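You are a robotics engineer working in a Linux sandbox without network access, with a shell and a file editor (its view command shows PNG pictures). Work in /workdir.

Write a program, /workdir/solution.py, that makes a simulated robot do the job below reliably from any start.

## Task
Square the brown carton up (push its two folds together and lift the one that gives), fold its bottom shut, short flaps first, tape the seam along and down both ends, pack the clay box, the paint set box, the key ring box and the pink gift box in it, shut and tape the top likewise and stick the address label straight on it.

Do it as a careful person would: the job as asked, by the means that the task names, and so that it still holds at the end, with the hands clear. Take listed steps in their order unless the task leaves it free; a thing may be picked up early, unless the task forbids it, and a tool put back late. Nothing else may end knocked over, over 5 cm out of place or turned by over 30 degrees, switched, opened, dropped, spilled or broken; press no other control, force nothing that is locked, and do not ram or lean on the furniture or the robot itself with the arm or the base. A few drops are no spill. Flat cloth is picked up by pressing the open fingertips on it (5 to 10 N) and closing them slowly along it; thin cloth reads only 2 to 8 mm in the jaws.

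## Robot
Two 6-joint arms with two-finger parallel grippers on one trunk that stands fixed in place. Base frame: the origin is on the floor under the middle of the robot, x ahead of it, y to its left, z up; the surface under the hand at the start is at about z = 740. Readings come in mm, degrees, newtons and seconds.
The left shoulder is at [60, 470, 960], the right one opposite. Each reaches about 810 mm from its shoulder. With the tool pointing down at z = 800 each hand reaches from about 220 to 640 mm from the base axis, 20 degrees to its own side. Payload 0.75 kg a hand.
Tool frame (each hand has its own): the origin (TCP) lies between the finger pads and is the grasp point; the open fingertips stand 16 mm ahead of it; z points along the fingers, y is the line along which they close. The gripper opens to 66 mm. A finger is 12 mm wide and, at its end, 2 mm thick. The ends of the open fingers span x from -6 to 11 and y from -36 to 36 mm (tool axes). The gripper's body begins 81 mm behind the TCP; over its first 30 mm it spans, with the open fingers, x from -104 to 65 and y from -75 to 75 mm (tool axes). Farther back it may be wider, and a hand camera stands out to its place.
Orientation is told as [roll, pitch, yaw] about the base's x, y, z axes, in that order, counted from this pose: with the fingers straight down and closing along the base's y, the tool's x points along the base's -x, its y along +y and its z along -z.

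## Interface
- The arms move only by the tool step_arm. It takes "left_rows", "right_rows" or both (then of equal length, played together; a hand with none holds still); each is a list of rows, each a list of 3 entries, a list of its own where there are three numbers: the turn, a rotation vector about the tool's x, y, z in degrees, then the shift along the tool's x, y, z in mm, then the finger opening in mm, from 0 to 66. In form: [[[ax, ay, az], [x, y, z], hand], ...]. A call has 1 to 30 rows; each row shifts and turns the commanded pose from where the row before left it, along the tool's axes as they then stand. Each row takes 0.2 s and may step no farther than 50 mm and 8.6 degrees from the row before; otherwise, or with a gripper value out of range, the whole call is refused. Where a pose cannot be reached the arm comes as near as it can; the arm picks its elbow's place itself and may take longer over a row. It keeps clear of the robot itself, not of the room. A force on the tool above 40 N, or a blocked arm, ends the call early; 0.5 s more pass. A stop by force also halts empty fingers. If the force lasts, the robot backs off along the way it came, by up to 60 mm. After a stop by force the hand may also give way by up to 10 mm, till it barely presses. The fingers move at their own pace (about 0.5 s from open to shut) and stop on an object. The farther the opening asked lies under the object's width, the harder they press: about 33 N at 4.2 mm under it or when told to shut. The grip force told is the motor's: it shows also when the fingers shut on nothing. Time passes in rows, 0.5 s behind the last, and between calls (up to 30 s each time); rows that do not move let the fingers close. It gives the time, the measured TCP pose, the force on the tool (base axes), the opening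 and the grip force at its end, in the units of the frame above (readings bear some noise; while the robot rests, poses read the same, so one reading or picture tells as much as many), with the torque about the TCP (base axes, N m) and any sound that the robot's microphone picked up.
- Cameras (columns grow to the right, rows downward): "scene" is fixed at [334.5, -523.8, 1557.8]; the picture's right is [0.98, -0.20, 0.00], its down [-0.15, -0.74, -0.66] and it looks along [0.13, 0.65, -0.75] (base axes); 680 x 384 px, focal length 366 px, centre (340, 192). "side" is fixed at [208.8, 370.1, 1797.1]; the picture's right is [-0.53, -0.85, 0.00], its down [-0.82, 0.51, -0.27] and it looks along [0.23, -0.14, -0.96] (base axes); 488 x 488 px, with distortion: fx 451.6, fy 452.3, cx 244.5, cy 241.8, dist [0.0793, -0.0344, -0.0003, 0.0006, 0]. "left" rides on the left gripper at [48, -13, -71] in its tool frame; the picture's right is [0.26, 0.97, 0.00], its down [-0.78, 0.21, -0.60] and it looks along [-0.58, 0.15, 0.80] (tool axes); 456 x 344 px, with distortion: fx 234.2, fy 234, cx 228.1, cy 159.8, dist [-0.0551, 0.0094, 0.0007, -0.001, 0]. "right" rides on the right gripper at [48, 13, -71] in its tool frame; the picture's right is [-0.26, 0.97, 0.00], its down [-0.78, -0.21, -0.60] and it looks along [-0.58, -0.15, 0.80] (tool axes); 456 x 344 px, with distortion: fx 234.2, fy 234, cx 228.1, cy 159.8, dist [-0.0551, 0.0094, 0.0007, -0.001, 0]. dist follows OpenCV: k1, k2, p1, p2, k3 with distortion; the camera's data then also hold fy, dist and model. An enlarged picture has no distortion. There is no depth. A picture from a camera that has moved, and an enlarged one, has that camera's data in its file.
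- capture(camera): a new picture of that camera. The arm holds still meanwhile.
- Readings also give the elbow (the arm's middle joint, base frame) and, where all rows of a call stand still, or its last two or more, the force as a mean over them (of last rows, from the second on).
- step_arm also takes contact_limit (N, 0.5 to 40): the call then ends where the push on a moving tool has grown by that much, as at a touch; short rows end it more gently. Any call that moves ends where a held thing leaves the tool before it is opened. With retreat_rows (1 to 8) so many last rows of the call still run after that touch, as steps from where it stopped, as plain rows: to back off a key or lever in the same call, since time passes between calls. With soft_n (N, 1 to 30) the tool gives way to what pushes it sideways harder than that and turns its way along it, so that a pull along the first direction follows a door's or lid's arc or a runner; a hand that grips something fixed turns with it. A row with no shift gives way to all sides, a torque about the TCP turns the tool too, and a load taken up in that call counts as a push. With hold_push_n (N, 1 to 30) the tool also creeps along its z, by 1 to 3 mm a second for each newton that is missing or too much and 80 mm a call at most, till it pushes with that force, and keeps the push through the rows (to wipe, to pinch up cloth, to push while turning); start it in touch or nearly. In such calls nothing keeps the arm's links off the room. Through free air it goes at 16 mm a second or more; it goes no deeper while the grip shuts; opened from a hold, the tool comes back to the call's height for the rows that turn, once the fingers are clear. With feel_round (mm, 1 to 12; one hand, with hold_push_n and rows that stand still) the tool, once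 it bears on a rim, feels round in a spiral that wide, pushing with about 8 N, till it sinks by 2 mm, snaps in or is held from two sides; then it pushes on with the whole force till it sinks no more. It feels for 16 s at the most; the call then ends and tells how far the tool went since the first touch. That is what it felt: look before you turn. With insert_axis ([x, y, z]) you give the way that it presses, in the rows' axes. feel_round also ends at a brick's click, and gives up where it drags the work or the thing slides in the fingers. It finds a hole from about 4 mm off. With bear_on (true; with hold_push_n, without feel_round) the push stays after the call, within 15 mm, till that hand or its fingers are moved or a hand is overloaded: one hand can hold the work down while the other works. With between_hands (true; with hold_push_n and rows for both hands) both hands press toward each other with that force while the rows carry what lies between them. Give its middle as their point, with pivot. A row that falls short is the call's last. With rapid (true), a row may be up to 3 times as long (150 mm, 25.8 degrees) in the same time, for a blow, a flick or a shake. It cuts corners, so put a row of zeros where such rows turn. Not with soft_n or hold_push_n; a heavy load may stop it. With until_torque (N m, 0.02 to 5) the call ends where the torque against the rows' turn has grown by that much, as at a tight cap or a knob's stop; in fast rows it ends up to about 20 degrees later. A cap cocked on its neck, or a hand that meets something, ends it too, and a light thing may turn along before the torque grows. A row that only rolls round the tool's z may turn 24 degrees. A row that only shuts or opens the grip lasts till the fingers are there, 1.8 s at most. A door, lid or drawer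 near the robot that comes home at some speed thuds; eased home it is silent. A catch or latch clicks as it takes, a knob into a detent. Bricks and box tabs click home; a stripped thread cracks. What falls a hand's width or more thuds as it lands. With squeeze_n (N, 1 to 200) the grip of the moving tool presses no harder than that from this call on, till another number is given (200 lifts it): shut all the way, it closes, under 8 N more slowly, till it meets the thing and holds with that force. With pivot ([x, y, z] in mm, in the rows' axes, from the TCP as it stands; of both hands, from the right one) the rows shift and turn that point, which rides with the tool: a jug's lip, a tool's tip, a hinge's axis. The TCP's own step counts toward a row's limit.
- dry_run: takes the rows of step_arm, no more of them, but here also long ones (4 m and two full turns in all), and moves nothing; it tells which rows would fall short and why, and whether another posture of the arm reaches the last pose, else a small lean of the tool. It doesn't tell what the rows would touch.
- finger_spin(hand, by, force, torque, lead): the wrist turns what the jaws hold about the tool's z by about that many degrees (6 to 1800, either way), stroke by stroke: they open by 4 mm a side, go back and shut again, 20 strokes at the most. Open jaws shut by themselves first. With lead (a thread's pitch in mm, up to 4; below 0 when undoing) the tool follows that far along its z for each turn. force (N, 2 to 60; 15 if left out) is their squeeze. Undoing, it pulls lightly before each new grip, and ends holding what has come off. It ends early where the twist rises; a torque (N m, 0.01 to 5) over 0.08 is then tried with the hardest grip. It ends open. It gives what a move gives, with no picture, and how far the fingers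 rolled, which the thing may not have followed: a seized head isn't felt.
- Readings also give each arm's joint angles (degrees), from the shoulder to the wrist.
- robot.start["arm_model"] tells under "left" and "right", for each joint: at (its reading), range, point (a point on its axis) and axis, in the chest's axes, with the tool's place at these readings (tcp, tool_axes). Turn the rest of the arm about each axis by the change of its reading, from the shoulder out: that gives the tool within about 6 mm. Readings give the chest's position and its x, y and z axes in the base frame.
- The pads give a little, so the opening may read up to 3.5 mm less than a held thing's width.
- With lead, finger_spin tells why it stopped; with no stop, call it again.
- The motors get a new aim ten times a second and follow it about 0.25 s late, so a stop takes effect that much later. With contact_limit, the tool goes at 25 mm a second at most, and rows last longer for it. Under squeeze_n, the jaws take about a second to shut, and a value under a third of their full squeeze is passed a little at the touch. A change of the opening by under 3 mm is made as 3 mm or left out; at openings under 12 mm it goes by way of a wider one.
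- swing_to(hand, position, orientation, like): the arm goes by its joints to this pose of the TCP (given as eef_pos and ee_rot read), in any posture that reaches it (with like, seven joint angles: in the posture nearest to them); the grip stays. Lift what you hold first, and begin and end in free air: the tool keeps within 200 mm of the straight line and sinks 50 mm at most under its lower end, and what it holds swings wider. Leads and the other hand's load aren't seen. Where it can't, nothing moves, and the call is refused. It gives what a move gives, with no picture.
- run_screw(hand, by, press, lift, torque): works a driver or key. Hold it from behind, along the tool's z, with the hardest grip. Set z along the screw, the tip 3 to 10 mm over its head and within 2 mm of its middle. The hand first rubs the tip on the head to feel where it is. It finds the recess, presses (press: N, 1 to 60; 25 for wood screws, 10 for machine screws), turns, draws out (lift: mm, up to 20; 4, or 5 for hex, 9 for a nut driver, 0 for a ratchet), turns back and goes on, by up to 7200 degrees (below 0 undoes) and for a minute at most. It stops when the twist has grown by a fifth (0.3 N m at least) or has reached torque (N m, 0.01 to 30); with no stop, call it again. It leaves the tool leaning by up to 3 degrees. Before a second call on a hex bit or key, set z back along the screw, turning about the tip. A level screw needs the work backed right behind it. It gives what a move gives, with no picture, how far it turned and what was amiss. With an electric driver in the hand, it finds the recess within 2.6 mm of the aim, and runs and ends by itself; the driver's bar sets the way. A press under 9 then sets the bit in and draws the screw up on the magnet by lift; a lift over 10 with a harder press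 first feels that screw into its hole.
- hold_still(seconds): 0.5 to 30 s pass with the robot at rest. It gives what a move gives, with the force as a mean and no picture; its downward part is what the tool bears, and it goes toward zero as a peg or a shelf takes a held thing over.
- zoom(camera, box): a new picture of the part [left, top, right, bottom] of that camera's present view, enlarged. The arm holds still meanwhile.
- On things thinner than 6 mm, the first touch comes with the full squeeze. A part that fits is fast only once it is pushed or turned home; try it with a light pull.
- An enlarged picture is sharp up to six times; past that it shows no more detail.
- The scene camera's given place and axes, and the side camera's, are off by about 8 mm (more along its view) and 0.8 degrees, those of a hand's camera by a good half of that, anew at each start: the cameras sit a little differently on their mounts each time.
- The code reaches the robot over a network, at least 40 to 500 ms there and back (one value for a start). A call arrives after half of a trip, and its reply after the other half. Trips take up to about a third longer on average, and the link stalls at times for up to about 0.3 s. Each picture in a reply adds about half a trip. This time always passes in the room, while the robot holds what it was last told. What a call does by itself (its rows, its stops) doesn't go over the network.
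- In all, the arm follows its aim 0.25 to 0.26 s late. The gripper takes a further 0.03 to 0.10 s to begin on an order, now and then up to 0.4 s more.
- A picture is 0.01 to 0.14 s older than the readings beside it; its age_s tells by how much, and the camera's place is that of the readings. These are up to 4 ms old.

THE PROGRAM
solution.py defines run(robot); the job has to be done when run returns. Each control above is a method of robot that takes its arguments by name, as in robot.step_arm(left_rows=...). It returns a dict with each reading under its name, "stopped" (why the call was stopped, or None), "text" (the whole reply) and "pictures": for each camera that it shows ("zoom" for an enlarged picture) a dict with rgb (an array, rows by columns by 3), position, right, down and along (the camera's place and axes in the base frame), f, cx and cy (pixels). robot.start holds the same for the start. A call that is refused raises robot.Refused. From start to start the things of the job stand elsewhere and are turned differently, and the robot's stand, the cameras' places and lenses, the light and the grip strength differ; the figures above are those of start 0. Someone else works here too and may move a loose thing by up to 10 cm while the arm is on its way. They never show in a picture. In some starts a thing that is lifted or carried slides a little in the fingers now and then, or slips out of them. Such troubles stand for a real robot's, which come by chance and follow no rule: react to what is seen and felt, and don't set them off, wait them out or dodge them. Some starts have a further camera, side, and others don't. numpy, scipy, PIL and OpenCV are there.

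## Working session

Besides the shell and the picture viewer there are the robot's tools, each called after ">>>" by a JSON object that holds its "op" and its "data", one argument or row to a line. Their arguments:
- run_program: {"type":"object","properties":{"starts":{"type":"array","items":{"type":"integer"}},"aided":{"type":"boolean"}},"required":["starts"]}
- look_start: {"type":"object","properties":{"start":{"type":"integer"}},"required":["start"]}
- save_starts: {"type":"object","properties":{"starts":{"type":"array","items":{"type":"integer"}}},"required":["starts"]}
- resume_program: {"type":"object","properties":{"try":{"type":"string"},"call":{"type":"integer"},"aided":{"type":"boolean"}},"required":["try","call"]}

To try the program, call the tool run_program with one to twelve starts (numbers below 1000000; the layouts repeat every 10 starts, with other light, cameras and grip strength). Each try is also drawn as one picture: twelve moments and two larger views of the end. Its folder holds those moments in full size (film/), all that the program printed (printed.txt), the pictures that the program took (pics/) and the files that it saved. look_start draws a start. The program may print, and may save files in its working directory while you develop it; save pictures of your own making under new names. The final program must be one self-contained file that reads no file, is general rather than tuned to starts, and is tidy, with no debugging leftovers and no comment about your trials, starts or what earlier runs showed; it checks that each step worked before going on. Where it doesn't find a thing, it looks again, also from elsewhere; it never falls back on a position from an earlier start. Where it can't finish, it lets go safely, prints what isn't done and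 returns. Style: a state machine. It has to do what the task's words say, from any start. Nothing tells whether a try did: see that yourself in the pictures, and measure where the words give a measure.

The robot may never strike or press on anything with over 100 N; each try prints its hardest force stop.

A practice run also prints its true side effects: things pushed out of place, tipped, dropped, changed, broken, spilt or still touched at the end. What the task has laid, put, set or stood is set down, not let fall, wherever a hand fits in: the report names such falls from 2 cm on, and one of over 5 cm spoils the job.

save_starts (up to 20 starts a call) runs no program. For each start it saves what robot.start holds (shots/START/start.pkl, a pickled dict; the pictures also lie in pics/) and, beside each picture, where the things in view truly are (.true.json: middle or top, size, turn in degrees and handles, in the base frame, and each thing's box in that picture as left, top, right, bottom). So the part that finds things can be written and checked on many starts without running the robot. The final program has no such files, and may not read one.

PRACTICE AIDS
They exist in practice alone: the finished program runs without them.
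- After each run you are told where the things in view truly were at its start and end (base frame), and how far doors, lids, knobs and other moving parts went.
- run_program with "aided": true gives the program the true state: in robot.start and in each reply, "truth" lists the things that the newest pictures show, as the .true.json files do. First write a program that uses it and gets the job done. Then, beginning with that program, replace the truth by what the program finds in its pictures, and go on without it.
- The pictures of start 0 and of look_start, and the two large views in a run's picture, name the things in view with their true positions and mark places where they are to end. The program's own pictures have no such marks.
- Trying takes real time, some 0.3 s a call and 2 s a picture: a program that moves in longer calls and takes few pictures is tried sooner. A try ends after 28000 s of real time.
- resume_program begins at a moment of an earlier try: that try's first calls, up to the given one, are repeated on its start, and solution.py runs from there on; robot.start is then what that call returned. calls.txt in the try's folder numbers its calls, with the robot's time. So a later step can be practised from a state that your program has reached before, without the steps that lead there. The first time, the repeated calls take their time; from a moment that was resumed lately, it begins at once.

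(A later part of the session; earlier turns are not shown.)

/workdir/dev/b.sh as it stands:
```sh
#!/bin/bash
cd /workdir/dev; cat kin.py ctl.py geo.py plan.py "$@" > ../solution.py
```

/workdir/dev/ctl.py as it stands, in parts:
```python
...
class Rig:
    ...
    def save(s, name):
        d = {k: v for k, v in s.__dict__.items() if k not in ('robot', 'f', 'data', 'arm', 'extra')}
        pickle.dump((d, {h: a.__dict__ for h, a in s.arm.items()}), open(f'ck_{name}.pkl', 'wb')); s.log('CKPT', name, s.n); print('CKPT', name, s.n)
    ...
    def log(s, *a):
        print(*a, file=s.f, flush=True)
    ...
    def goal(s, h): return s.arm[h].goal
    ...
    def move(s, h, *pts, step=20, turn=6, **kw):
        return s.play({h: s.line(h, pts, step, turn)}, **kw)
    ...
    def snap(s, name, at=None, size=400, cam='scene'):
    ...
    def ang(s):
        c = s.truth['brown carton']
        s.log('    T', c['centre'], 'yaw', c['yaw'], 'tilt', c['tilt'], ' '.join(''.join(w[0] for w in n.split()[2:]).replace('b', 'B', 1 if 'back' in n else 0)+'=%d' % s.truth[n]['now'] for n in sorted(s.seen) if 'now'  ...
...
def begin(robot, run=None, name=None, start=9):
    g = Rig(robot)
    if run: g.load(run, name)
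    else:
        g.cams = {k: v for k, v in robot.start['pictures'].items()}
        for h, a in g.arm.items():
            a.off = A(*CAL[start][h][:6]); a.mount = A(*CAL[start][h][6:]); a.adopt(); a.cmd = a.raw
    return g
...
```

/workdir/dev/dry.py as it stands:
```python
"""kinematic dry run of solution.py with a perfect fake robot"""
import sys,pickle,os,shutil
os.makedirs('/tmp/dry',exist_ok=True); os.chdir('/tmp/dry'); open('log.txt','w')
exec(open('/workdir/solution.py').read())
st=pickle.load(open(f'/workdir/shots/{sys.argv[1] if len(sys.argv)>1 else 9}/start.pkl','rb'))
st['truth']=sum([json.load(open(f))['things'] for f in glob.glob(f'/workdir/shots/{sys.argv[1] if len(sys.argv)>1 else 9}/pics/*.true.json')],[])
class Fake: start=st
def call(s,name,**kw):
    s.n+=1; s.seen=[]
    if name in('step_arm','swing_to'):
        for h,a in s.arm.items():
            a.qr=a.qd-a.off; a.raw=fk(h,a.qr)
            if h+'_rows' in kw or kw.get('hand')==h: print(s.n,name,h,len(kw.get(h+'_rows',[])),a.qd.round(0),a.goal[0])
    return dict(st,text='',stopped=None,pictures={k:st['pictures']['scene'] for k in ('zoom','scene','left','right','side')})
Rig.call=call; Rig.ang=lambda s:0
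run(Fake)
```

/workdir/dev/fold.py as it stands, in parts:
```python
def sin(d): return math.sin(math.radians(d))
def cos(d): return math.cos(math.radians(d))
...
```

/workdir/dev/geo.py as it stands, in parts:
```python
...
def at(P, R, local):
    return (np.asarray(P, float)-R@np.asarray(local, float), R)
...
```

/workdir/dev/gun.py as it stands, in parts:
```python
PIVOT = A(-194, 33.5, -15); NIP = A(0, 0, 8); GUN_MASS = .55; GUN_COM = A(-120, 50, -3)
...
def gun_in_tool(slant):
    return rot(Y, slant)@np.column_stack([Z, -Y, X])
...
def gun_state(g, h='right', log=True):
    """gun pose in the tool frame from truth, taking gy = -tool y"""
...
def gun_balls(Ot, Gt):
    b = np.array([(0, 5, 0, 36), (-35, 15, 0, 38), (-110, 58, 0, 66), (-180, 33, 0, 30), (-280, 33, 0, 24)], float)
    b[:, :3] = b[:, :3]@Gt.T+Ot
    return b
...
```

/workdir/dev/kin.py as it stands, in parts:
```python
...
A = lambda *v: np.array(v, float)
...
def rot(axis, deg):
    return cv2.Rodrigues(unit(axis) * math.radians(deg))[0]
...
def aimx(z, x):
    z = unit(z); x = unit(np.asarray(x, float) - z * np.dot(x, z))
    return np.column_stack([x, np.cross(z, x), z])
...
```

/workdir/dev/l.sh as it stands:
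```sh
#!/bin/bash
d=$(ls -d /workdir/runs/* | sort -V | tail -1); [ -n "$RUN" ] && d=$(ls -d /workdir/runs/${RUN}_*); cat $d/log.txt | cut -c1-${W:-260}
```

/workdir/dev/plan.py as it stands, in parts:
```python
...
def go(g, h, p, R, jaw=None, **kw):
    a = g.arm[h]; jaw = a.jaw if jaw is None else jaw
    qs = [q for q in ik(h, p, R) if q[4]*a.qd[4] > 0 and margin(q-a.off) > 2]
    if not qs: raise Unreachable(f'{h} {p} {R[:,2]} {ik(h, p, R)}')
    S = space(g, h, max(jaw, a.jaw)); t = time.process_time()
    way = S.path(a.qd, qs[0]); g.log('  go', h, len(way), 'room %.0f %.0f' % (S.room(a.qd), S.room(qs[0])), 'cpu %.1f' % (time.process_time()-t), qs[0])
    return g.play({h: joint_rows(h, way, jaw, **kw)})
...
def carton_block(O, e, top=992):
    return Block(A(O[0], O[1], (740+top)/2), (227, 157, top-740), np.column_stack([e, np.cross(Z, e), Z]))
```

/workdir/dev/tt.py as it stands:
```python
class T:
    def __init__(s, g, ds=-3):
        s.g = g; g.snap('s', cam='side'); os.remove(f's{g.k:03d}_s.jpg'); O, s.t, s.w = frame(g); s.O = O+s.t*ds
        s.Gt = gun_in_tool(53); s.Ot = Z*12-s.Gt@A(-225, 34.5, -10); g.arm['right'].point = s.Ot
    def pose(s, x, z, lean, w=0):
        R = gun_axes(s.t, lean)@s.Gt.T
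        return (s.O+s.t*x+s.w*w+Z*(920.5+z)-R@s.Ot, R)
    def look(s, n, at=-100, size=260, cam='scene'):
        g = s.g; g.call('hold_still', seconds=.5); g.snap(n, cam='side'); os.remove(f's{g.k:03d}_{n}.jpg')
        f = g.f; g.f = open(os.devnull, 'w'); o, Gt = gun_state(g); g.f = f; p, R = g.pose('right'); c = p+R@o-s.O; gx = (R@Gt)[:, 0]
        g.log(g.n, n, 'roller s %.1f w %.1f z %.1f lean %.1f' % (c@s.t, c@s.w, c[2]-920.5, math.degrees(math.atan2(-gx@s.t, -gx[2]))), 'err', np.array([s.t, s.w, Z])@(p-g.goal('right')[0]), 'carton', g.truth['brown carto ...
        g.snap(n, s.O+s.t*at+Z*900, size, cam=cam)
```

```bash
cd /workdir/dev; cat >> tt.py <<'E'
def setup(robot, run, name):
    g = begin(robot, run, name); k = T(g)
    if 'DRY' in os.environ: k.O, k.t, k.w = A(421, -42, 0), rot(Z, 141)@X, -rot(Z, 141)@Y; k.Gt = gun_in_tool(70); k.Ot = NIP-k.Gt@PIVOT; g.truth['red tape gun'] = dict(centre=[455,-405,769],yaw=0,handles=[[361,-422,769]])
    else: k.Ot, k.Gt = gun_state(g)
    g.arm['right'].point = k.Ot; g.arm['right'].held = gun_balls(k.Ot, k.Gt)
    mv = lambda *w, **kw: g.move('right', *w, **dict(dict(step=5, turn=2), **kw))
    def st(*w, **kw):
        mv(*w, **kw); p, R = g.pose('right'); c = p+R@k.Ot-k.O
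        g.log(g.n, 's %.1f w %.1f z %.1f' % (c@k.t, c@k.w, c[2]-920.5), g.arm['right'].push)
    return g, k, k.t, k.w, k.pose, mv, st
E
cat > t47.py <<'E'
def run(robot):
    g, k, t, w, P, mv, st = setup(robot, '062', 'near')
    pL, RL = g.goal('left'); g.move('left', (pL, RL, 66, -Z*26))
    L = -72
    mv(P(-140, -48, L, 0), step=10)
    st(P(-127, -48, L, 0), step=2)
    for f in range(2, 19, 2): st(P(-125.5, -48, L, 0)+(0, t*f))
    k.look('f', -110, 300)
    for z in list(range(-53, -80, -5))+list(range(-45, 0, 5)): st(P(-125.5, z, L, 0))
    k.look('up', -110, 300)
    st(P(-135, 0, L, 0)+(0, t*0), P(-145, 20, -50, 0), P(-140, 30, -20, -30), turn=4, step=8); k.look('over', -110, 300)
E
./b.sh fold.py gun.py tt.py t47.py; DRY=1 python3 dry.py 9 | tail -1
```

```text
224 step_arm right 1 [ 13.  17.  80.  71.  45. -61.] [ 592.4 -209.8 1123.9]
```

>>> {"op": "resume_program", "data": {
  "try": "runs/062_start9",
  "call": 188,
  "aided": true
}}

```text
start 9: the program ran to its end; ended at 337 s after 38 calls; force stops 1, the hardest at 40 N; side effects: carton back bottom is still touched; carton front bottom is still touched; ca gun is still touched; picture: runs/065_start9/film.png
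truly, at the start (base frame, mm): brown carton middle [430.0, 100.0, 742.0], turned -90.0 degrees; clay box middle [344.0, 476.0, 765.0], turned 67.0 degrees; brown carton inside top [385.0, 100.0, 818.0], turned -90.0 degrees; paint set box middle [415.0, 441.0, 763.0], turned 60.0 degrees; key ring box middle [487.0, 406.0, 761.0], turned 70.0 degrees; pink gift box middle [559.0, 371.0, 767.0], turned 57.0 degrees; address label middle [469.0, -250.0, 815.0], turned -90.0 degrees; brown carton back bottom flap middle [341.0, -50.0, 751.0], turned to 0.0 degrees (shut 90.0, open 0.0); brown carton back wall middle [430.0, -50.0, 751.0], turned to 178.0 degrees (shut 90.0, open 0.0); brown carton front bottom flap middle [341.0, 100.0, 742.0], turned to 0.0 degrees (shut 90.0, open 0.0); brown carton left bottom flap middle [345.0, 135.0, 748.0], turned to 0.0 degrees (shut 90.0, open 0.0); order ware board middle [449.0, 419.0, 744.0], turned 64.0 degrees; brown carton left wall middle [430.0, 135.0, 748.0], turned to 2.0 degrees (shut 90.0, open 0.0); door lever middle [89.0, 671.0, 1021.0], turned to -0.0 degrees (shut 0.0, open 40.0); brown carton back top flap middle [519.0, -50.0, 751.0], turned to 0.0 degrees (shut 90.0, open 0.0); brown carton front top flap middle [519.0, 100.0, 742.0], turned to 0.0 degrees (shut 90.0, open 0.0)
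truly, at the end (base frame, mm): brown carton middle [372.0, -101.0, 866.0], turned -39.0 degrees; clay box middle [344.0, 476.0, 765.0], turned 67.0 degrees; brown carton inside top [421.0, -41.0, 911.0], turned -39.0 degrees; paint set box middle [415.0, 441.0, 763.0], turned 60.0 degrees; key ring box middle [487.0, 406.0, 761.0], turned 70.0 degrees; pink gift box middle [559.0, 371.0, 767.0], turned 57.0 degrees; address label middle [469.0, -250.0, 815.0], turned -90.0 degrees; brown carton left bottom flap middle [365.0, 2.0, 909.0], turned to 96.7 degrees (shut 90.0, open 0.0); brown carton front bottom flap middle [396.0, -71.0, 920.0], turned to 85.1 degrees (shut 90.0, open 0.0); brown carton back bottom flap middle [451.0, -16.0, 920.0], turned to 86.3 degrees (shut 90.0, open 0.0); red tape gun middle [646.0, -233.0, 893.0], turned 155.0 degrees; brown carton left wall middle [337.0, 28.0, 866.0], turned to 87.4 degrees (shut 90.0, open 0.0); brown carton back wall middle [475.0, 14.0, 866.0], turned to 92.6 degrees (shut 90.0, open 0.0); brown carton right bottom flap middle [482.0, -89.0, 908.0], turned to 98.0 degrees (shut 90.0, open 0.0); brown carton left top flap middle [337.0, 28.0, 782.0], turned to -0.0 degrees (shut 90.0, open 0.0); brown carton right wall middle [510.0, -114.0, 866.0], turned to 87.4 degrees (shut 90.0, open 0.0)
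truly, parts that move: brown carton back bottom flap turns from 90 (shut) to 0 (open) degrees: 0 at the start, 0 to 90.5 on the way, 86.3 at the end; brown carton back wall turns from 90 (shut) to 0 (open) degrees: 178 at the start, 92.5 to 178 on the way, 92.6 at the end; brown carton front bottom flap turns from 90 (shut) to 0 (open) degrees: 0 at the start, 0 to 90.5 on the way, 85.1 at the end; brown carton left bottom flap turns from 90 (shut) to 0 (open) degrees: 0 at the start, 0 to 97.5 on the way, 96.7 at the end; brown carton left wall turns from 90 (shut) to 0 (open) degrees: 2 at the start, 2 to 87.5 on the way, 87.4 at the end; door lever turns from 0 (shut) to 40 (open) degrees: -0 at the start, -0 to -0 on the way, -0 at the end; brown carton back top flap turns from 90 (shut) to 0 (open) degrees: 0 at the start, 0 to 0 on the way, 0 at the end; brown carton front top flap turns from 90 (shut) to 0 (open) degrees: 0 at the start, 0 to 0 on the way, 0 at the end
```

```bash
cd /workdir/dev; ./l.sh; python3 mos.py 3 500 's0*.jpg'
```

```text
    gun slant 70.8 inplane -0.1 pivot in gun [-192.    33.6  -13.4] open 21.9 roller [ 533.2 -132.2  875.8] seen
192 s -128.8 w -1.9 z -55.2 [0. 0. 0.]
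193 s -128.1 w -2.1 z -56.4 [-1.6  1.3  0. ]
194 s -127.9 w -2.4 z -56.0 [-3.1  2.5  0. ]
195 s -127.8 w -2.4 z -56.9 [-4.7  3.8  0. ]
196 s -128.4 w -3.4 z -56.5 [-6.2  5.   0. ]
197 s -127.8 w -2.8 z -55.7 [-7.8  6.3  0. ]
198 s -127.8 w -3.1 z -55.9 [-9.3  7.6  0. ]
199 s -127.7 w -3.2 z -55.9 [-10.9   8.8   0. ]
200 s -127.7 w -3.3 z -55.3 [-12.4  10.1   0. ]
201 s -127.7 w -3.3 z -55.3 [-14.   11.3   0. ]
203 f roller s -127.6 w -1.7 z -56.5 lean -70.8 err [-1.8 -3.3 -3.3] carton [372.0, -100.0, 866.0]
205 s -127.7 w -2.1 z -54.5 [-14.   11.3   0. ]
206 s -127.6 w -1.9 z -58.5 [-14.   11.3   0. ]
207 s -127.8 w -1.7 z -62.8 [-14.   11.3   0. ]
208 s -127.8 w -1.6 z -67.4 [-14.   11.3   0. ]
209 s -127.5 w -2.0 z -72.0 [-14.   11.3   0. ]
210 s -127.0 w -2.8 z -78.4 [-14.   11.3   0. ]
211 s -122.6 w -4.4 z -62.2 [-14.   11.3   0. ]
212 s -122.1 w -3.9 z -58.0 [-14.   11.3   0. ]
213 s -120.9 w -4.0 z -53.3 [-14.   11.3   0. ]
214 s -118.9 w -3.6 z -48.6 [-14.   11.3   0. ]
215 s -113.3 w -2.5 z -39.1 [-14.   11.3   0. ]
216 s -112.2 w -3.4 z -38.6 [-14.   11.3   0. ]
217 s -112.1 w -3.8 z -35.7 [-14.   11.3   0. ]
218 s -111.9 w -4.0 z -30.4 [-14.   11.3   0. ]
219 s -111.5 w -3.2 z -23.7 [-14.   11.3   0. ]
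221 up roller s -125.9 w -33.4 z -50.7 lean -60.5 err [16.   5.6 -9.8] carton [372.0, -100.0, 866.0]
  STOPPED 223 stopped in row 9 (right hand): the force on the tool passed its limit at 40 N (the readings are from after the stop); the commanded pose is now the measured one
  NOTE 223 stops so far: 1, the hardest at 40 N
223 s -134.5 w -3.9 z -28.3 [0. 0. 0.]
  NOTE 224 stops so far: 1, the hardest at 40 N
225 over roller s -149.0 w -34.0 z -55.2 lean -58.9 err [0. 0. 0.] carton [372.0, -101.0, 866.0]
/workdir/runs/065_start9 3 (375, 1500, 3)
```

View /workdir/pics/m.png

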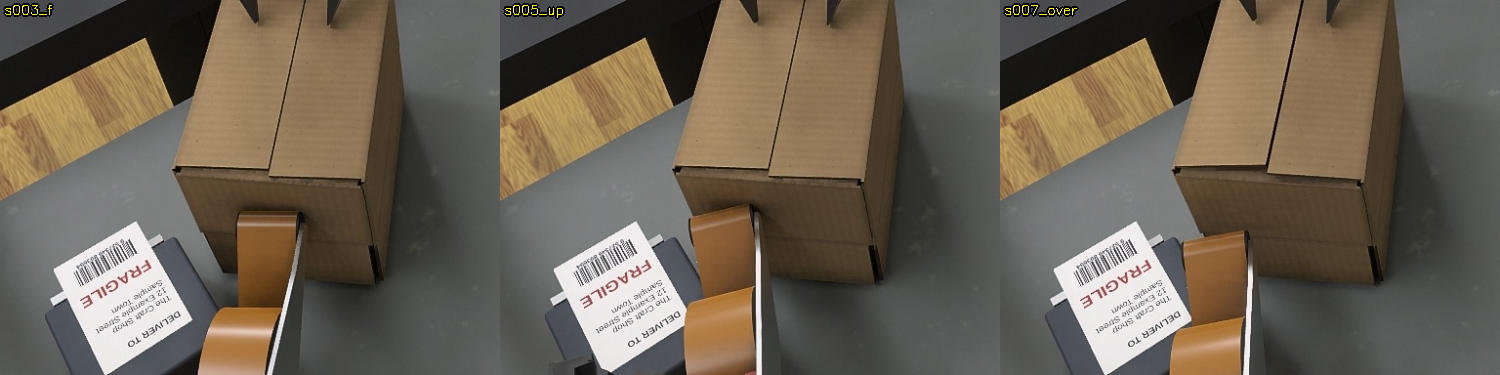

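```bash
cd /workdir/dev; cat > t48.py <<'E'
def run(robot):
    g, k, t, w, P, mv, st = setup(robot, '062', 'near')
    def Q(s, z, lean, w, yaw):
        p, R = P(s, z, lean, w); return at(p+R@k.Ot, rot(Z, yaw)@R, k.Ot)
    L = -45
    st(Q(-127, -42, L, 0, 0), step=2); st(Q(-125.5, -42, L, 0, 0)+(0, t*6))
    for y in range(-1, -13, -1):
        st(Q(-125.5, -42, L, 0, y))
        if 'heard' in g.r['text']: break
    g.log('yaw', y); y -= 1; st(Q(-125.5, -42, L, 0, y)); k.look('f', -110, 200)
    for z in list(range(-47, -75, -5))+list(range(-60, 5, 5)): st(Q(-125.5, z, L, 0, y))
    k.look('up', -110, 200)
    st(P(-135, 5, L, 0)+(0, t*0), P(-135, 20, -30, -20), turn=3, step=6); k.look('over', -110, 300)
E
./b.sh fold.py gun.py tt.py t48.py; DRY=1 python3 dry.py 9 | tail -1
```

```text
230 step_arm right 19 [ 10.  24.  76.  76.  50. -58.] [ 617.  -216.8 1094.1]
```

>>> {"op": "resume_program", "data": {
  "try": "runs/062_start9",
  "call": 188,
  "aided": true
}}

```text
start 9: the program ran to its end; ended at 341 s after 43 calls; force stops 0; side effects: carton back bottom is still touched; carton front bottom is still touched; ca gun is still touched; picture: runs/066_start9/film.png
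truly, at the start (base frame, mm): brown carton middle [430.0, 100.0, 742.0], turned -90.0 degrees; clay box middle [344.0, 476.0, 765.0], turned 67.0 degrees; brown carton inside top [385.0, 100.0, 818.0], turned -90.0 degrees; paint set box middle [415.0, 441.0, 763.0], turned 60.0 degrees; key ring box middle [487.0, 406.0, 761.0], turned 70.0 degrees; pink gift box middle [559.0, 371.0, 767.0], turned 57.0 degrees; address label middle [469.0, -250.0, 815.0], turned -90.0 degrees; brown carton back bottom flap middle [341.0, -50.0, 751.0], turned to 0.0 degrees (shut 90.0, open 0.0); brown carton back wall middle [430.0, -50.0, 751.0], turned to 178.0 degrees (shut 90.0, open 0.0); brown carton front bottom flap middle [341.0, 100.0, 742.0], turned to 0.0 degrees (shut 90.0, open 0.0); brown carton left bottom flap middle [345.0, 135.0, 748.0], turned to 0.0 degrees (shut 90.0, open 0.0); order ware board middle [449.0, 419.0, 744.0], turned 64.0 degrees; brown carton left wall middle [430.0, 135.0, 748.0], turned to 2.0 degrees (shut 90.0, open 0.0); door lever middle [89.0, 671.0, 1021.0], turned to -0.0 degrees (shut 0.0, open 40.0); brown carton back top flap middle [519.0, -50.0, 751.0], turned to 0.0 degrees (shut 90.0, open 0.0); brown carton front top flap middle [519.0, 100.0, 742.0], turned to 0.0 degrees (shut 90.0, open 0.0)
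truly, at the end (base frame, mm): brown carton middle [372.0, -99.0, 866.0], turned -39.0 degrees; clay box middle [344.0, 476.0, 765.0], turned 67.0 degrees; brown carton inside top [421.0, -40.0, 911.0], turned -39.0 degrees; paint set box middle [415.0, 441.0, 763.0], turned 60.0 degrees; key ring box middle [487.0, 406.0, 761.0], turned 70.0 degrees; pink gift box middle [559.0, 371.0, 767.0], turned 57.0 degrees; address label middle [469.0, -250.0, 815.0], turned -90.0 degrees; brown carton left bottom flap middle [366.0, 4.0, 908.0], turned to 97.4 degrees (shut 90.0, open 0.0); brown carton front bottom flap middle [397.0, -70.0, 917.0], turned to 90.5 degrees (shut 90.0, open 0.0); brown carton back bottom flap middle [451.0, -14.0, 917.0], turned to 90.5 degrees (shut 90.0, open 0.0); red tape gun middle [607.0, -214.0, 1033.0], turned 141.0 degrees; brown carton left wall middle [337.0, 29.0, 866.0], turned to 87.4 degrees (shut 90.0, open 0.0); brown carton back wall middle [475.0, 15.0, 866.0], turned to 92.6 degrees (shut 90.0, open 0.0); brown carton right bottom flap middle [482.0, -88.0, 907.0], turned to 98.6 degrees (shut 90.0, open 0.0); brown carton left top flap middle [337.0, 29.0, 781.0], turned to -0.0 degrees (shut 90.0, open 0.0); brown carton right wall middle [510.0, -113.0, 866.0], turned to 87.4 degrees (shut 90.0, open 0.0)
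truly, parts that move: brown carton back bottom flap turns from 90 (shut) to 0 (open) degrees: 0 at the start, 0 to 90.5 on the way, 90.5 at the end; brown carton back wall turns from 90 (shut) to 0 (open) degrees: 178 at the start, 92.6 to 178 on the way, 92.6 at the end; brown carton front bottom flap turns from 90 (shut) to 0 (open) degrees: 0 at the start, 0 to 90.5 on the way, 90.5 at the end; brown carton left bottom flap turns from 90 (shut) to 0 (open) degrees: 0 at the start, 0 to 97.5 on the way, 97.4 at the end; brown carton left wall turns from 90 (shut) to 0 (open) degrees: 2 at the start, 2 to 87.4 on the way, 87.4 at the end; door lever turns from 0 (shut) to 40 (open) degrees: -0 at the start, -0 to -0 on the way, -0 at the end; brown carton back top flap turns from 90 (shut) to 0 (open) degrees: 0 at the start, 0 to 0 on the way, 0 at the end; brown carton front top flap turns from 90 (shut) to 0 (open) degrees: 0 at the start, 0 to 0 on the way, 0 at the end
```

```bash
cd /workdir/dev; ./l.sh | cut -c1-90; python3 mos.py 3 500 's0*.jpg'
```

```text
    gun slant 70.8 inplane -0.1 pivot in gun [-192.    33.6  -13.4] open 21.9 roller [ 533
190 s -128.7 w 0.0 z -48.9 [0. 0. 0.]
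191 s -128.4 w 0.3 z -49.1 [-4.7  3.8  0. ]
192 s -127.8 w -1.7 z -49.7 [-4.7  3.8  0. ]
193 s -127.7 w -2.1 z -50.9 [-4.7  3.8  0. ]
194 s -127.6 w -2.3 z -50.0 [-4.7  3.8  0. ]
195 s -127.4 w -2.9 z -50.9 [-4.7  3.8  0. ]
196 s -127.4 w -2.6 z -50.2 [-4.7  3.8  0. ]
197 s -127.5 w -2.4 z -50.0 [-4.7  3.8  0. ]
198 s -127.9 w -2.6 z -50.6 [-4.7  3.8  0. ]
199 s -127.8 w -2.0 z -50.1 [-4.7  3.8  0. ]
200 s -128.2 w -3.0 z -50.2 [-4.7  3.8  0. ]
  NOTE 201 heard: rip
201 s -128.0 w -0.9 z -50.8 [-4.7  3.8  0. ]
yaw -10
202 s -128.7 w -1.3 z -50.8 [-4.7  3.8  0. ]
204 f roller s -128.0 w -0.3 z -50.7 lean -43.7 err [-1.8  0.3 -5.6] carton [372.0, -99.0,
206 s -128.6 w -1.2 z -50.2 [-4.7  3.8  0. ]
207 s -128.8 w -1.2 z -52.8 [-4.7  3.8  0. ]
208 s -128.6 w -0.2 z -57.1 [-4.7  3.8  0. ]
209 s -128.2 w -0.4 z -63.5 [-4.7  3.8  0. ]
210 s -128.3 w 0.6 z -68.2 [-4.7  3.8  0. ]
211 s -128.3 w 0.6 z -73.0 [-4.7  3.8  0. ]
212 s -128.1 w -3.1 z -72.4 [-4.7  3.8  0. ]
213 s -128.1 w -3.3 z -67.3 [-4.7  3.8  0. ]
214 s -128.1 w -2.5 z -61.5 [-4.7  3.8  0. ]
215 s -128.2 w -1.7 z -55.7 [-4.7  3.8  0. ]
216 s -127.8 w -2.0 z -51.1 [-4.7  3.8  0. ]
217 s -127.7 w -1.9 z -46.4 [-4.7  3.8  0. ]
218 s -127.6 w -2.3 z -42.3 [-4.7  3.8  0. ]
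219 s -127.5 w -2.8 z -37.0 [-4.7  3.8  0. ]
220 s -128.0 w -2.4 z -31.4 [-4.7  3.8  0. ]
221 s -127.8 w -2.6 z -26.5 [-4.7  3.8  0. ]
222 s -127.8 w -2.7 z -21.6 [-4.7  3.8  0. ]
223 s -127.6 w -3.4 z -16.7 [-4.7  3.8  0. ]
224 s -127.6 w -3.1 z -11.8 [-4.7  3.8  0. ]
226 up roller s -127.4 w -2.6 z -12.2 lean -42.7 err [ 0.9  1.2 -7.1] carton [372.0, -99.0
228 s -135.5 w -18.1 z 17.3 [0. 0. 0.]
230 over roller s -137.2 w -17.3 z 15.6 lean -30.2 err [-3.   1.6 -3.9] carton [372.0, -99
/workdir/runs/066_start9 3 (375, 1500, 3)
```

View /workdir/pics/m.png

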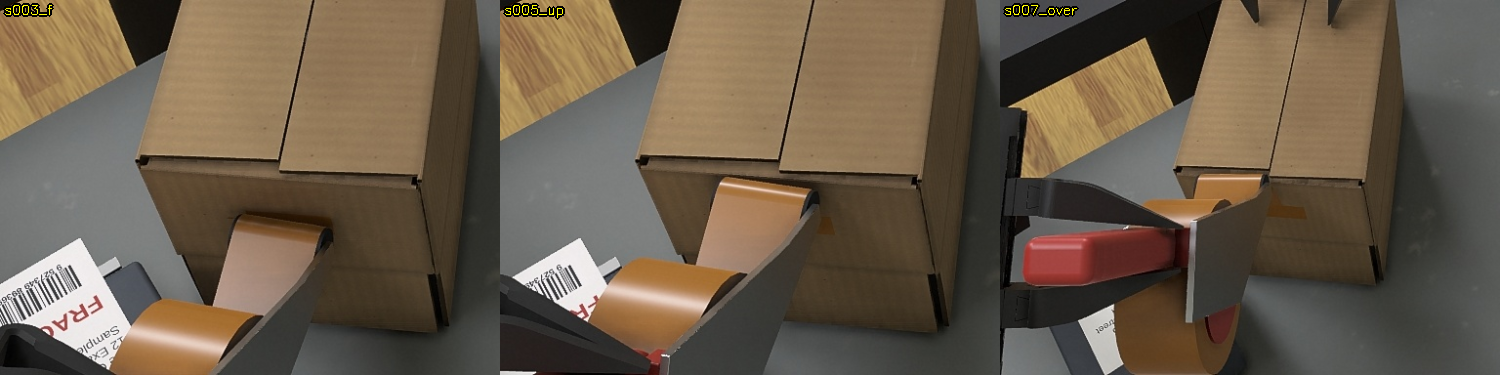

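```bash
cd /workdir/dev; cat > t49.py <<'E'
def run(robot):
    g, k, t, w, P, mv, st = setup(robot, '062', 'near')
    def Q(s, z, lean, w, yaw):
        p, R = P(s, z, lean, w); return at(p+R@k.Ot, rot(Z, yaw)@R, k.Ot)
    L = -45
    for name, y, ww, f, zs in (('right end', 0, 0, 6, range(-62, 0, 8)), ('left end', -12, 0, 6, range(-2, -63, -8)), ('left end offset', -12, 20, 6, range(-62, 0, 8)), ('flat', -6, 0, 7, range(-2, -63, -8))):
        g.log('PASS', name)
        mv(Q(-133, zs[0], L, ww, y), step=8); mv(Q(-127, zs[0], L, ww, y), step=2); st(Q(-125.5, zs[0], L, ww, y)+(0, t*f))
        for z in zs[1:]: st(Q(-125.5, z, L, ww, y))
        mv(Q(-133, zs[-1], L, ww, y)+(0, t*0))
    st(P(-138, -50, L, 0), P(-135, 20, -30, -40), turn=3, step=6); k.look('over', -110, 300)
E
./b.sh fold.py gun.py tt.py t49.py; DRY=1 python3 dry.py 9 | tail -1
```

```text
234 step_arm right 25 [  9.  21.  81.  78.  51. -61.] [ 604.4 -232.4 1094.1]
```

>>> {"op": "resume_program", "data": {
  "try": "runs/062_start9",
  "call": 188,
  "aided": true
}}

```text
start 9: the program ran to its end; ended at 358 s after 49 calls; force stops 0; side effects: carton back bottom is still touched; carton front bottom is still touched; ca gun is still touched; picture: runs/067_start9/film.png
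truly, at the start (base frame, mm): brown carton middle [430.0, 100.0, 742.0], turned -90.0 degrees; clay box middle [344.0, 476.0, 765.0], turned 67.0 degrees; brown carton inside top [385.0, 100.0, 818.0], turned -90.0 degrees; paint set box middle [415.0, 441.0, 763.0], turned 60.0 degrees; key ring box middle [487.0, 406.0, 761.0], turned 70.0 degrees; pink gift box middle [559.0, 371.0, 767.0], turned 57.0 degrees; address label middle [469.0, -250.0, 815.0], turned -90.0 degrees; brown carton back bottom flap middle [341.0, -50.0, 751.0], turned to 0.0 degrees (shut 90.0, open 0.0); brown carton back wall middle [430.0, -50.0, 751.0], turned to 178.0 degrees (shut 90.0, open 0.0); brown carton front bottom flap middle [341.0, 100.0, 742.0], turned to 0.0 degrees (shut 90.0, open 0.0); brown carton left bottom flap middle [345.0, 135.0, 748.0], turned to 0.0 degrees (shut 90.0, open 0.0); order ware board middle [449.0, 419.0, 744.0], turned 64.0 degrees; brown carton left wall middle [430.0, 135.0, 748.0], turned to 2.0 degrees (shut 90.0, open 0.0); door lever middle [89.0, 671.0, 1021.0], turned to -0.0 degrees (shut 0.0, open 40.0); brown carton back top flap middle [519.0, -50.0, 751.0], turned to 0.0 degrees (shut 90.0, open 0.0); brown carton front top flap middle [519.0, 100.0, 742.0], turned to 0.0 degrees (shut 90.0, open 0.0)
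truly, at the end (base frame, mm): brown carton middle [373.0, -99.0, 866.0], turned -39.0 degrees; clay box middle [344.0, 476.0, 765.0], turned 67.0 degrees; brown carton inside top [421.0, -40.0, 911.0], turned -39.0 degrees; paint set box middle [415.0, 441.0, 763.0], turned 60.0 degrees; key ring box middle [487.0, 406.0, 761.0], turned 70.0 degrees; pink gift box middle [559.0, 371.0, 767.0], turned 57.0 degrees; address label middle [469.0, -250.0, 815.0], turned -90.0 degrees; brown carton left bottom flap middle [366.0, 4.0, 908.0], turned to 97.4 degrees (shut 90.0, open 0.0); brown carton front bottom flap middle [397.0, -70.0, 917.0], turned to 90.5 degrees (shut 90.0, open 0.0); brown carton back bottom flap middle [451.0, -15.0, 917.0], turned to 90.5 degrees (shut 90.0, open 0.0); red tape gun middle [593.0, -231.0, 1033.0], turned 141.0 degrees; brown carton left wall middle [338.0, 29.0, 866.0], turned to 87.4 degrees (shut 90.0, open 0.0); brown carton back wall middle [475.0, 15.0, 866.0], turned to 92.6 degrees (shut 90.0, open 0.0); brown carton right bottom flap middle [482.0, -88.0, 907.0], turned to 98.6 degrees (shut 90.0, open 0.0); brown carton left top flap middle [338.0, 29.0, 781.0], turned to -0.0 degrees (shut 90.0, open 0.0); brown carton right wall middle [510.0, -113.0, 866.0], turned to 87.4 degrees (shut 90.0, open 0.0)
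truly, parts that move: brown carton back bottom flap turns from 90 (shut) to 0 (open) degrees: 0 at the start, 0 to 90.5 on the way, 90.5 at the end; brown carton back wall turns from 90 (shut) to 0 (open) degrees: 178 at the start, 92.6 to 178 on the way, 92.6 at the end; brown carton front bottom flap turns from 90 (shut) to 0 (open) degrees: 0 at the start, 0 to 90.5 on the way, 90.5 at the end; brown carton left bottom flap turns from 90 (shut) to 0 (open) degrees: 0 at the start, 0 to 97.5 on the way, 97.4 at the end; brown carton left wall turns from 90 (shut) to 0 (open) degrees: 2 at the start, 2 to 87.4 on the way, 87.4 at the end; door lever turns from 0 (shut) to 40 (open) degrees: -0 at the start, -0 to -0 on the way, -0 at the end; brown carton back top flap turns from 90 (shut) to 0 (open) degrees: 0 at the start, 0 to 0 on the way, 0 at the end; brown carton front top flap turns from 90 (shut) to 0 (open) degrees: 0 at the start, 0 to 0 on the way, 0 at the end
```

```bash
cd /workdir/dev; ./l.sh | cut -c1-32; python3 mos.py 3 500 's0*.jpg'
```

```text
    gun slant 70.8 inplane -0.1 
PASS right end
192 s -129.0 w -1.5 z -69.5 [-4.
193 s -128.0 w -2.6 z -65.6 [-4.
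194 s -127.6 w -2.8 z -57.7 [-4.
195 s -127.9 w -2.0 z -49.2 [-4.
196 s -128.2 w -2.0 z -40.9 [-4.
197 s -128.2 w -2.1 z -32.3 [-4.
198 s -128.4 w -2.6 z -24.4 [-4.
199 s -128.3 w -2.9 z -17.0 [-4.
PASS left end
203 s -129.9 w -0.5 z -8.6 [-4.7
204 s -129.1 w -0.2 z -10.1 [-4.
  NOTE 205 heard: rip
205 s -129.0 w -0.7 z -19.4 [-4.
206 s -129.2 w -0.3 z -26.5 [-4.
  NOTE 207 heard: rip
207 s -129.0 w -0.7 z -35.5 [-4.
208 s -129.0 w -0.9 z -43.3 [-4.
209 s -129.5 w 0.0 z -51.2 [-4.7
210 s -129.1 w -0.5 z -59.1 [-4.
PASS left end offset
  NOTE 213 heard: snap
214 s -130.7 w 18.9 z -67.6 [-4.
215 s -130.2 w 16.1 z -65.3 [-4.
216 s -130.0 w 16.0 z -57.0 [-4.
217 s -130.0 w 16.2 z -49.2 [-4.
218 s -129.7 w 15.8 z -42.3 [-4.
219 s -129.1 w 17.0 z -32.6 [-4.
220 s -129.2 w 16.5 z -26.6 [-4.
221 s -129.4 w 15.7 z -19.6 [-4.
PASS flat
225 s -126.9 w -0.3 z -9.2 [-5.4
226 s -127.1 w -0.8 z -11.4 [-5.
227 s -126.7 w -0.9 z -19.9 [-5.
228 s -126.6 w -1.1 z -27.2 [-5.
229 s -127.2 w -0.5 z -35.3 [-5.
230 s -127.1 w -0.7 z -42.8 [-5.
  NOTE 231 heard: rip
231 s -126.4 w -0.3 z -52.8 [-5.
232 s -126.4 w 0.2 z -59.4 [-5.4
234 s -135.1 w -40.4 z 17.1 [0. 
236 over roller s -137.0 w -38.5
/workdir/runs/067_start9 1 (375, 1500, 3)
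```

View /workdir/pics/m.png

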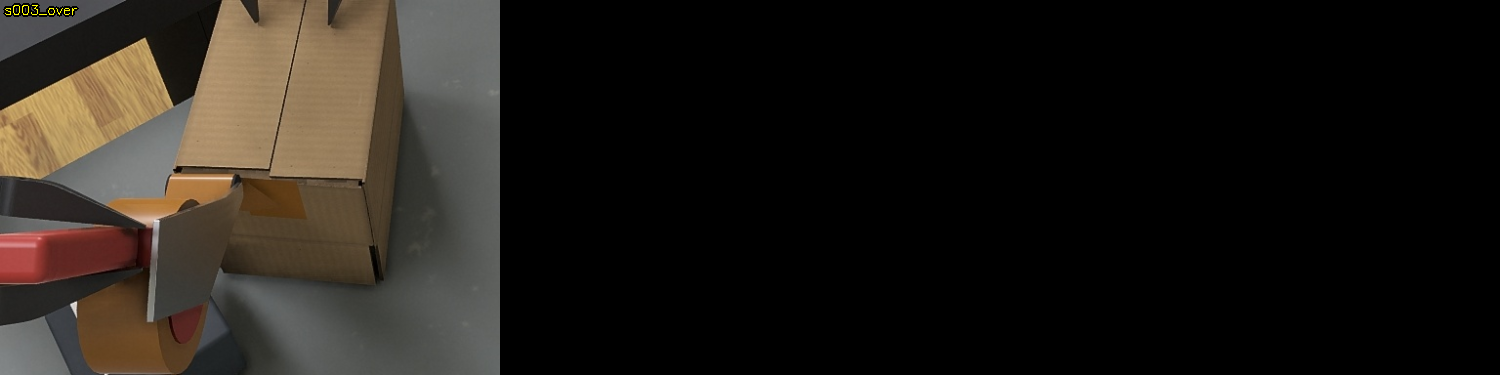

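```bash
cd /workdir/dev
cat > t50.py <<'E'
def run(robot):
    g, k, t, w, P, mv, st = setup(robot, '062', 'near')
    def Q(s, z, lean, w, yaw):
        p, R = P(s, z, lean, w); return at(p+R@k.Ot, rot(Z, yaw)@R, k.Ot)
    def wall(sg, L, y0, fs):
        n = 0; mv(Q(sg*134, -4, L, 0, y0+6), step=8); mv(Q(sg*127, -4, L, 0, y0+6), step=2)
        for f in fs:
            for y, zs in ((6, range(-4, -59, -18)), (-6, range(-58, 0, 18))):
                g.log('PASS', f, y)
                for z in zs: st(Q(sg*125.5, z, L, 0, y0+y)+(0, -sg*t*f)); n += g.r['text'].split('heard:')[-1].count('rip') if 'heard' in g.r['text'] else 0
                if n >= 3: return
    wall(-1, -20, -6, (2, 4, 6, 8))
    st(P(-135, 0, -20, 0)+(0, t*0), P(-135, 24, -15, 0), P(-112, 26, -5, 0), turn=4, step=8)
    st(P(-110, 12, 0, 0)+(0, -Z*8))
    for s in range(-92, -19, 18): st(P(s, 12, 0, 0))
    k.look('half'); g.save('half')
    pL, RL = g.goal('left'); g.move('left', (pL, RL, 66, Z*0), (pL+Z*40,), (pL+Z*60+w*170,))
    for s in range(-2, 110, 18): st(P(s, 12, s*.3, 0))
    st(P(106, 12, 50, 0))
    u = rot(Z, 74)@X; R2 = aimx(-Z*cos(42)-u*sin(42), u); p2 = at(k.O+Z*920.5-t*5+w*15, R2, (0, 0, 16))[0]
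    g.extra = [carton_block(k.O, t, 922)]; g.go('left', p2+Z*35+w*40, R2, 0); g.move('left', (p2+Z*8,)); g.move('left', (p2, R2, 0, -Z*18), step=5); k.look('hold', 0, 400); g.ang()
    g.save('hold')
    st(P(104, 26, 52, 0)+(0, t*0), P(138, 26, 52, 0))
    wall(1, 52, -3, (4, 6, 8))
    st(P(138, -4, 52, 0)+(0, t*0)); st(P(190, 30, 52, 0), step=8)
    k.look('down', 0, 400, 'side'); k.look('down', 0, 400); g.snap('l', cam='left'); g.save('done')
E
./b.sh fold.py gun.py tt.py t50.py; DRY=1 python3 dry.py 9 | tail -1
```

```text
CKPT done 284
```

>>> {"op": "resume_program", "data": {
  "try": "runs/062_start9",
  "call": 188,
  "aided": true
}}

```text
start 9: the program ran to its end; ended at 450 s after 96 calls; force stops 0; side effects: carton back bottom is still touched; ca gun is still touched; picture: runs/068_start9/film.png
truly, at the start (base frame, mm): brown carton middle [430.0, 100.0, 742.0], turned -90.0 degrees; clay box middle [344.0, 476.0, 765.0], turned 67.0 degrees; brown carton inside top [385.0, 100.0, 818.0], turned -90.0 degrees; paint set box middle [415.0, 441.0, 763.0], turned 60.0 degrees; key ring box middle [487.0, 406.0, 761.0], turned 70.0 degrees; pink gift box middle [559.0, 371.0, 767.0], turned 57.0 degrees; address label middle [469.0, -250.0, 815.0], turned -90.0 degrees; brown carton back bottom flap middle [341.0, -50.0, 751.0], turned to 0.0 degrees (shut 90.0, open 0.0); brown carton back wall middle [430.0, -50.0, 751.0], turned to 178.0 degrees (shut 90.0, open 0.0); brown carton front bottom flap middle [341.0, 100.0, 742.0], turned to 0.0 degrees (shut 90.0, open 0.0); brown carton left bottom flap middle [345.0, 135.0, 748.0], turned to 0.0 degrees (shut 90.0, open 0.0); order ware board middle [449.0, 419.0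, 744.0], turned 64.0 degrees; brown carton left wall middle [430.0, 135.0, 748.0], turned to 2.0 degrees (shut 90.0, open 0.0); door lever middle [89.0, 671.0, 1021.0], turned to -0.0 degrees (shut 0.0, open 40.0); brown carton back top flap middle [519.0, -50.0, 751.0], turned to 0.0 degrees (shut 90.0, open 0.0); brown carton front top flap middle [519.0, 100.0, 742.0], turned to 0.0 degrees (shut 90.0, open 0.0)
truly, at the end (base frame, mm): brown carton middle [373.0, -101.0, 866.0], turned -39.0 degrees; clay box middle [344.0, 476.0, 765.0], turned 67.0 degrees; brown carton inside top [421.0, -41.0, 911.0], turned -39.0 degrees; paint set box middle [415.0, 441.0, 763.0], turned 60.0 degrees; key ring box middle [487.0, 406.0, 761.0], turned 70.0 degrees; pink gift box middle [559.0, 371.0, 767.0], turned 57.0 degrees; address label middle [469.0, -250.0, 815.0], turned -90.0 degrees; brown carton back bottom flap middle [451.0, -16.0, 917.0], turned to 90.6 degrees (shut 90.0, open 0.0); brown carton front bottom flap middle [397.0, -71.0, 917.0], turned to 90.1 degrees (shut 90.0, open 0.0); brown carton left bottom flap middle [366.0, 2.0, 908.0], turned to 97.3 degrees (shut 90.0, open 0.0); red tape gun middle [206.0, 128.0, 1072.0], turned -37.0 degrees; brown carton back wall middle [475.0, 14.0, 866.0], turned to 92.6 degrees (shut 90.0, open 0.0); brown carton right bottom flap middle [482.0, -89.0, 907.0], turned to 98.5 degrees (shut 90.0, open 0.0); brown carton left wall middle [338.0, 28.0, 866.0], turned to 87.4 degrees (shut 90.0, open 0.0); brown carton right wall middle [510.0, -114.0, 866.0], turned to 87.4 degrees (shut 90.0, open 0.0); brown carton back top flap middle [475.0, 14.0, 778.0], turned to -0.1 degrees (shut 90.0, open 0.0)
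truly, parts that move: brown carton back bottom flap turns from 90 (shut) to 0 (open) degrees: 0 at the start, 0 to 90.6 on the way, 90.6 at the end; brown carton back wall turns from 90 (shut) to 0 (open) degrees: 178 at the start, 92.6 to 178 on the way, 92.6 at the end; brown carton front bottom flap turns from 90 (shut) to 0 (open) degrees: 0 at the start, 0 to 90.5 on the way, 90.1 at the end; brown carton left bottom flap turns from 90 (shut) to 0 (open) degrees: 0 at the start, 0 to 97.5 on the way, 97.3 at the end; brown carton left wall turns from 90 (shut) to 0 (open) degrees: 2 at the start, 2 to 87.4 on the way, 87.4 at the end; door lever turns from 0 (shut) to 40 (open) degrees: -0 at the start, -0 to -0 on the way, -0 at the end; brown carton back top flap turns from 90 (shut) to 0 (open) degrees: 0 at the start, -0.1 to 0.4 on the way, -0.1 at the end; brown carton front top flap turns from 90 (shut) to 0 (open) degrees: 0 at the start, 0 to 0 on the way, 0 at the end
CKPT half 233
CKPT hold 248
CKPT done 284
```

```bash
cd /workdir/dev; ./l.sh | sed 's/\[.*//' | cut -c1-70 | tr '\n' '|'; python3 mos.py 3 500 's0*.jpg'
```

```text
    gun slant 70.8 inplane -0.1 pivot in gun |PASS 2 6|192 s -128.3 w -0.4 z -9.9 |193 s -128.7 w 0.1 z -21.6 |194 s -128.9 w 0.3 z -39.8 |195 s -128.8 w 1.7 z -58.2 |PASS 2 -6|196 s -130.7 w 0.4 z -63.4 |197 s -129.8 w -1.8 z -48.4 |198 s -129.5 w -2.6 z -30.6 |199 s -129.6 w -1.5 z -10.8 |PASS 4 6|200 s -128.0 w -0.2 z -3.3 |201 s -128.5 w 1.1 z -21.9 |202 s -128.7 w 1.3 z -37.9 |203 s -128.5 w 1.6 z -58.0 |PASS 4 -6|204 s -129.6 w 0.2 z -63.4 |205 s -129.2 w -2.7 z -47.8 |206 s -129.2 w -3.3 z -31.2 |207 s -129.0 w -3.2 z -12.2 |PASS 6 6|208 s -127.9 w -2.1 z -6.4 |209 s -128.0 w 0.7 z -22.1 |210 s -127.5 w 1.1 z -39.1 |211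 s -127.7 w 0.8 z -56.5 |PASS 6 -6|212 s -128.1 w -0.0 z -62.6 |213 s -128.0 w -1.9 z -47.3 |214 s -128.1 w -2.4 z -31.7 |215 s -128.0 w -2.7 z -12.1 |PASS 8 6|216 s -124.2 w 0.2 z -6.6 |217 s -124.4 w 0.7 z -22.4 |218 s -124.9 w 0.5 z -38.6 |219 s -125.1 w 1.0 z -55.8 |PASS 8 -6|220 s -124.7 w -0.0 z -62.7 |221 s -124.0 w -0.6 z -47.8 |222 s -123.7 w -1.4 z -29.5 |223 s -123.9 w -1.2 z -11.5 |224 s -108.4 w 1.1 z 25.8 |  NOTE 225 heard: rip|225 s -109.4 w 0.6 z 9.5 |  NOTE 226 heard: rip|226 s -89.4 w 1.2 z 10.9 |  NOTE 227 heard: rip|227 s -72.2 w 0.6 z 10.6 |  NOTE 228 heard: rip|228 s -53.8 w 0.6 z 9.6 |229 s -36.5 w 0.9 z 9.8 |  NOTE 230 heard: rip|230 s -17.8 w 0.1 z 10.4 |  NOTE 231 heard: rip|232 half roller s -15.5 w 7.2 z 9.9 lean -1.9 err |CKPT half 233|  NOTE 235 heard: rip|235 s 1.4 w 0.4 z 10.5 |  NOTE 236 heard: rip|236 s 20.2 w 1.5 z 10.8 |237 s 35.0 w 0.6 z 10.3 |  NOTE 238 heard: rip|238 s 49.9 w 0.7 z 10.4 |  NOTE 239 heard: rip|239 s 65.2 w 0.9 z 10.8 |  NOTE 240 heard: rip|240 s 83.0 w 2.0 z 10.3 |  NOTE 241 heard: rip|241 s 99.7 w 0.8 z 10.2 |242 s 104.7 w -0.4 z 9.5 |  go left 3 room 22 20 cpu 0.0 |247 hold roller s 104.5 w 0.7 z 9.3 lean 51.1 err |    T |CKPT hold 248|249 s 145.1 w -0.9 z 18.7 |PASS 4 6|252 s 122.7 w -0.2 z -14.9 |253 s 122.8 w 0.5 z -28.7 |254 s 123.2 w 0.4 z -45.9 |255 s 123.1 w 0.5 z -64.1 |PASS 4 -6|256 s 122.2 w 1.5 z -63.8 |257 s 122.1 w 0.8 z -52.4 |258 s 122.2 w 0.1 z -34.7 |259 s 122.5 w 0.8 z -15.3 |PASS 6 6|260 s 121.9 w -1.0 z -13.8 |261 s 122.6 w 1.2 z -27.5 |262 s 121.7 w 0.5 z -46.0 |263 s 121.9 w 1.2 z -63.0 |PASS 6 -6|264 s 121.1 w 2.5 z -64.8 |265 s 121.1 w 1.8 z -51.3 |266 s 121.1 w 0.8 z -35.0 |267 s 121.0 w 1.5 z -16.0 |PASS 8 6|268 s 120.8 w -0.2 z -14.6 |269 s 120.7 w 0.6 z -26.6 |270 s 120.6 w 1.0 z -44.8 |271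 s 120.3 w 0.5 z -63.7 |PASS 8 -6|272 s 121.0 w 3.2 z -64.2 |273 s 121.2 w 0.3 z -53.1 |274 s 120.7 w 0.6 z -34.3 |275 s 119.8 w 1.8 z -17.3 |276 s 145.2 w -1.2 z -17.2 |  NOTE 277 heard: snap|277 s 198.5 w -0.6 z 22.9 |279 down roller s 202.9 w 2.4 z 19.4 lean 48.0 err |282 down roller s 203.7 w -0.4 z 19.2 lean 47.9 err |CKPT done 284|/workdir/runs/068_start9 5 (877, 1500, 3)
```

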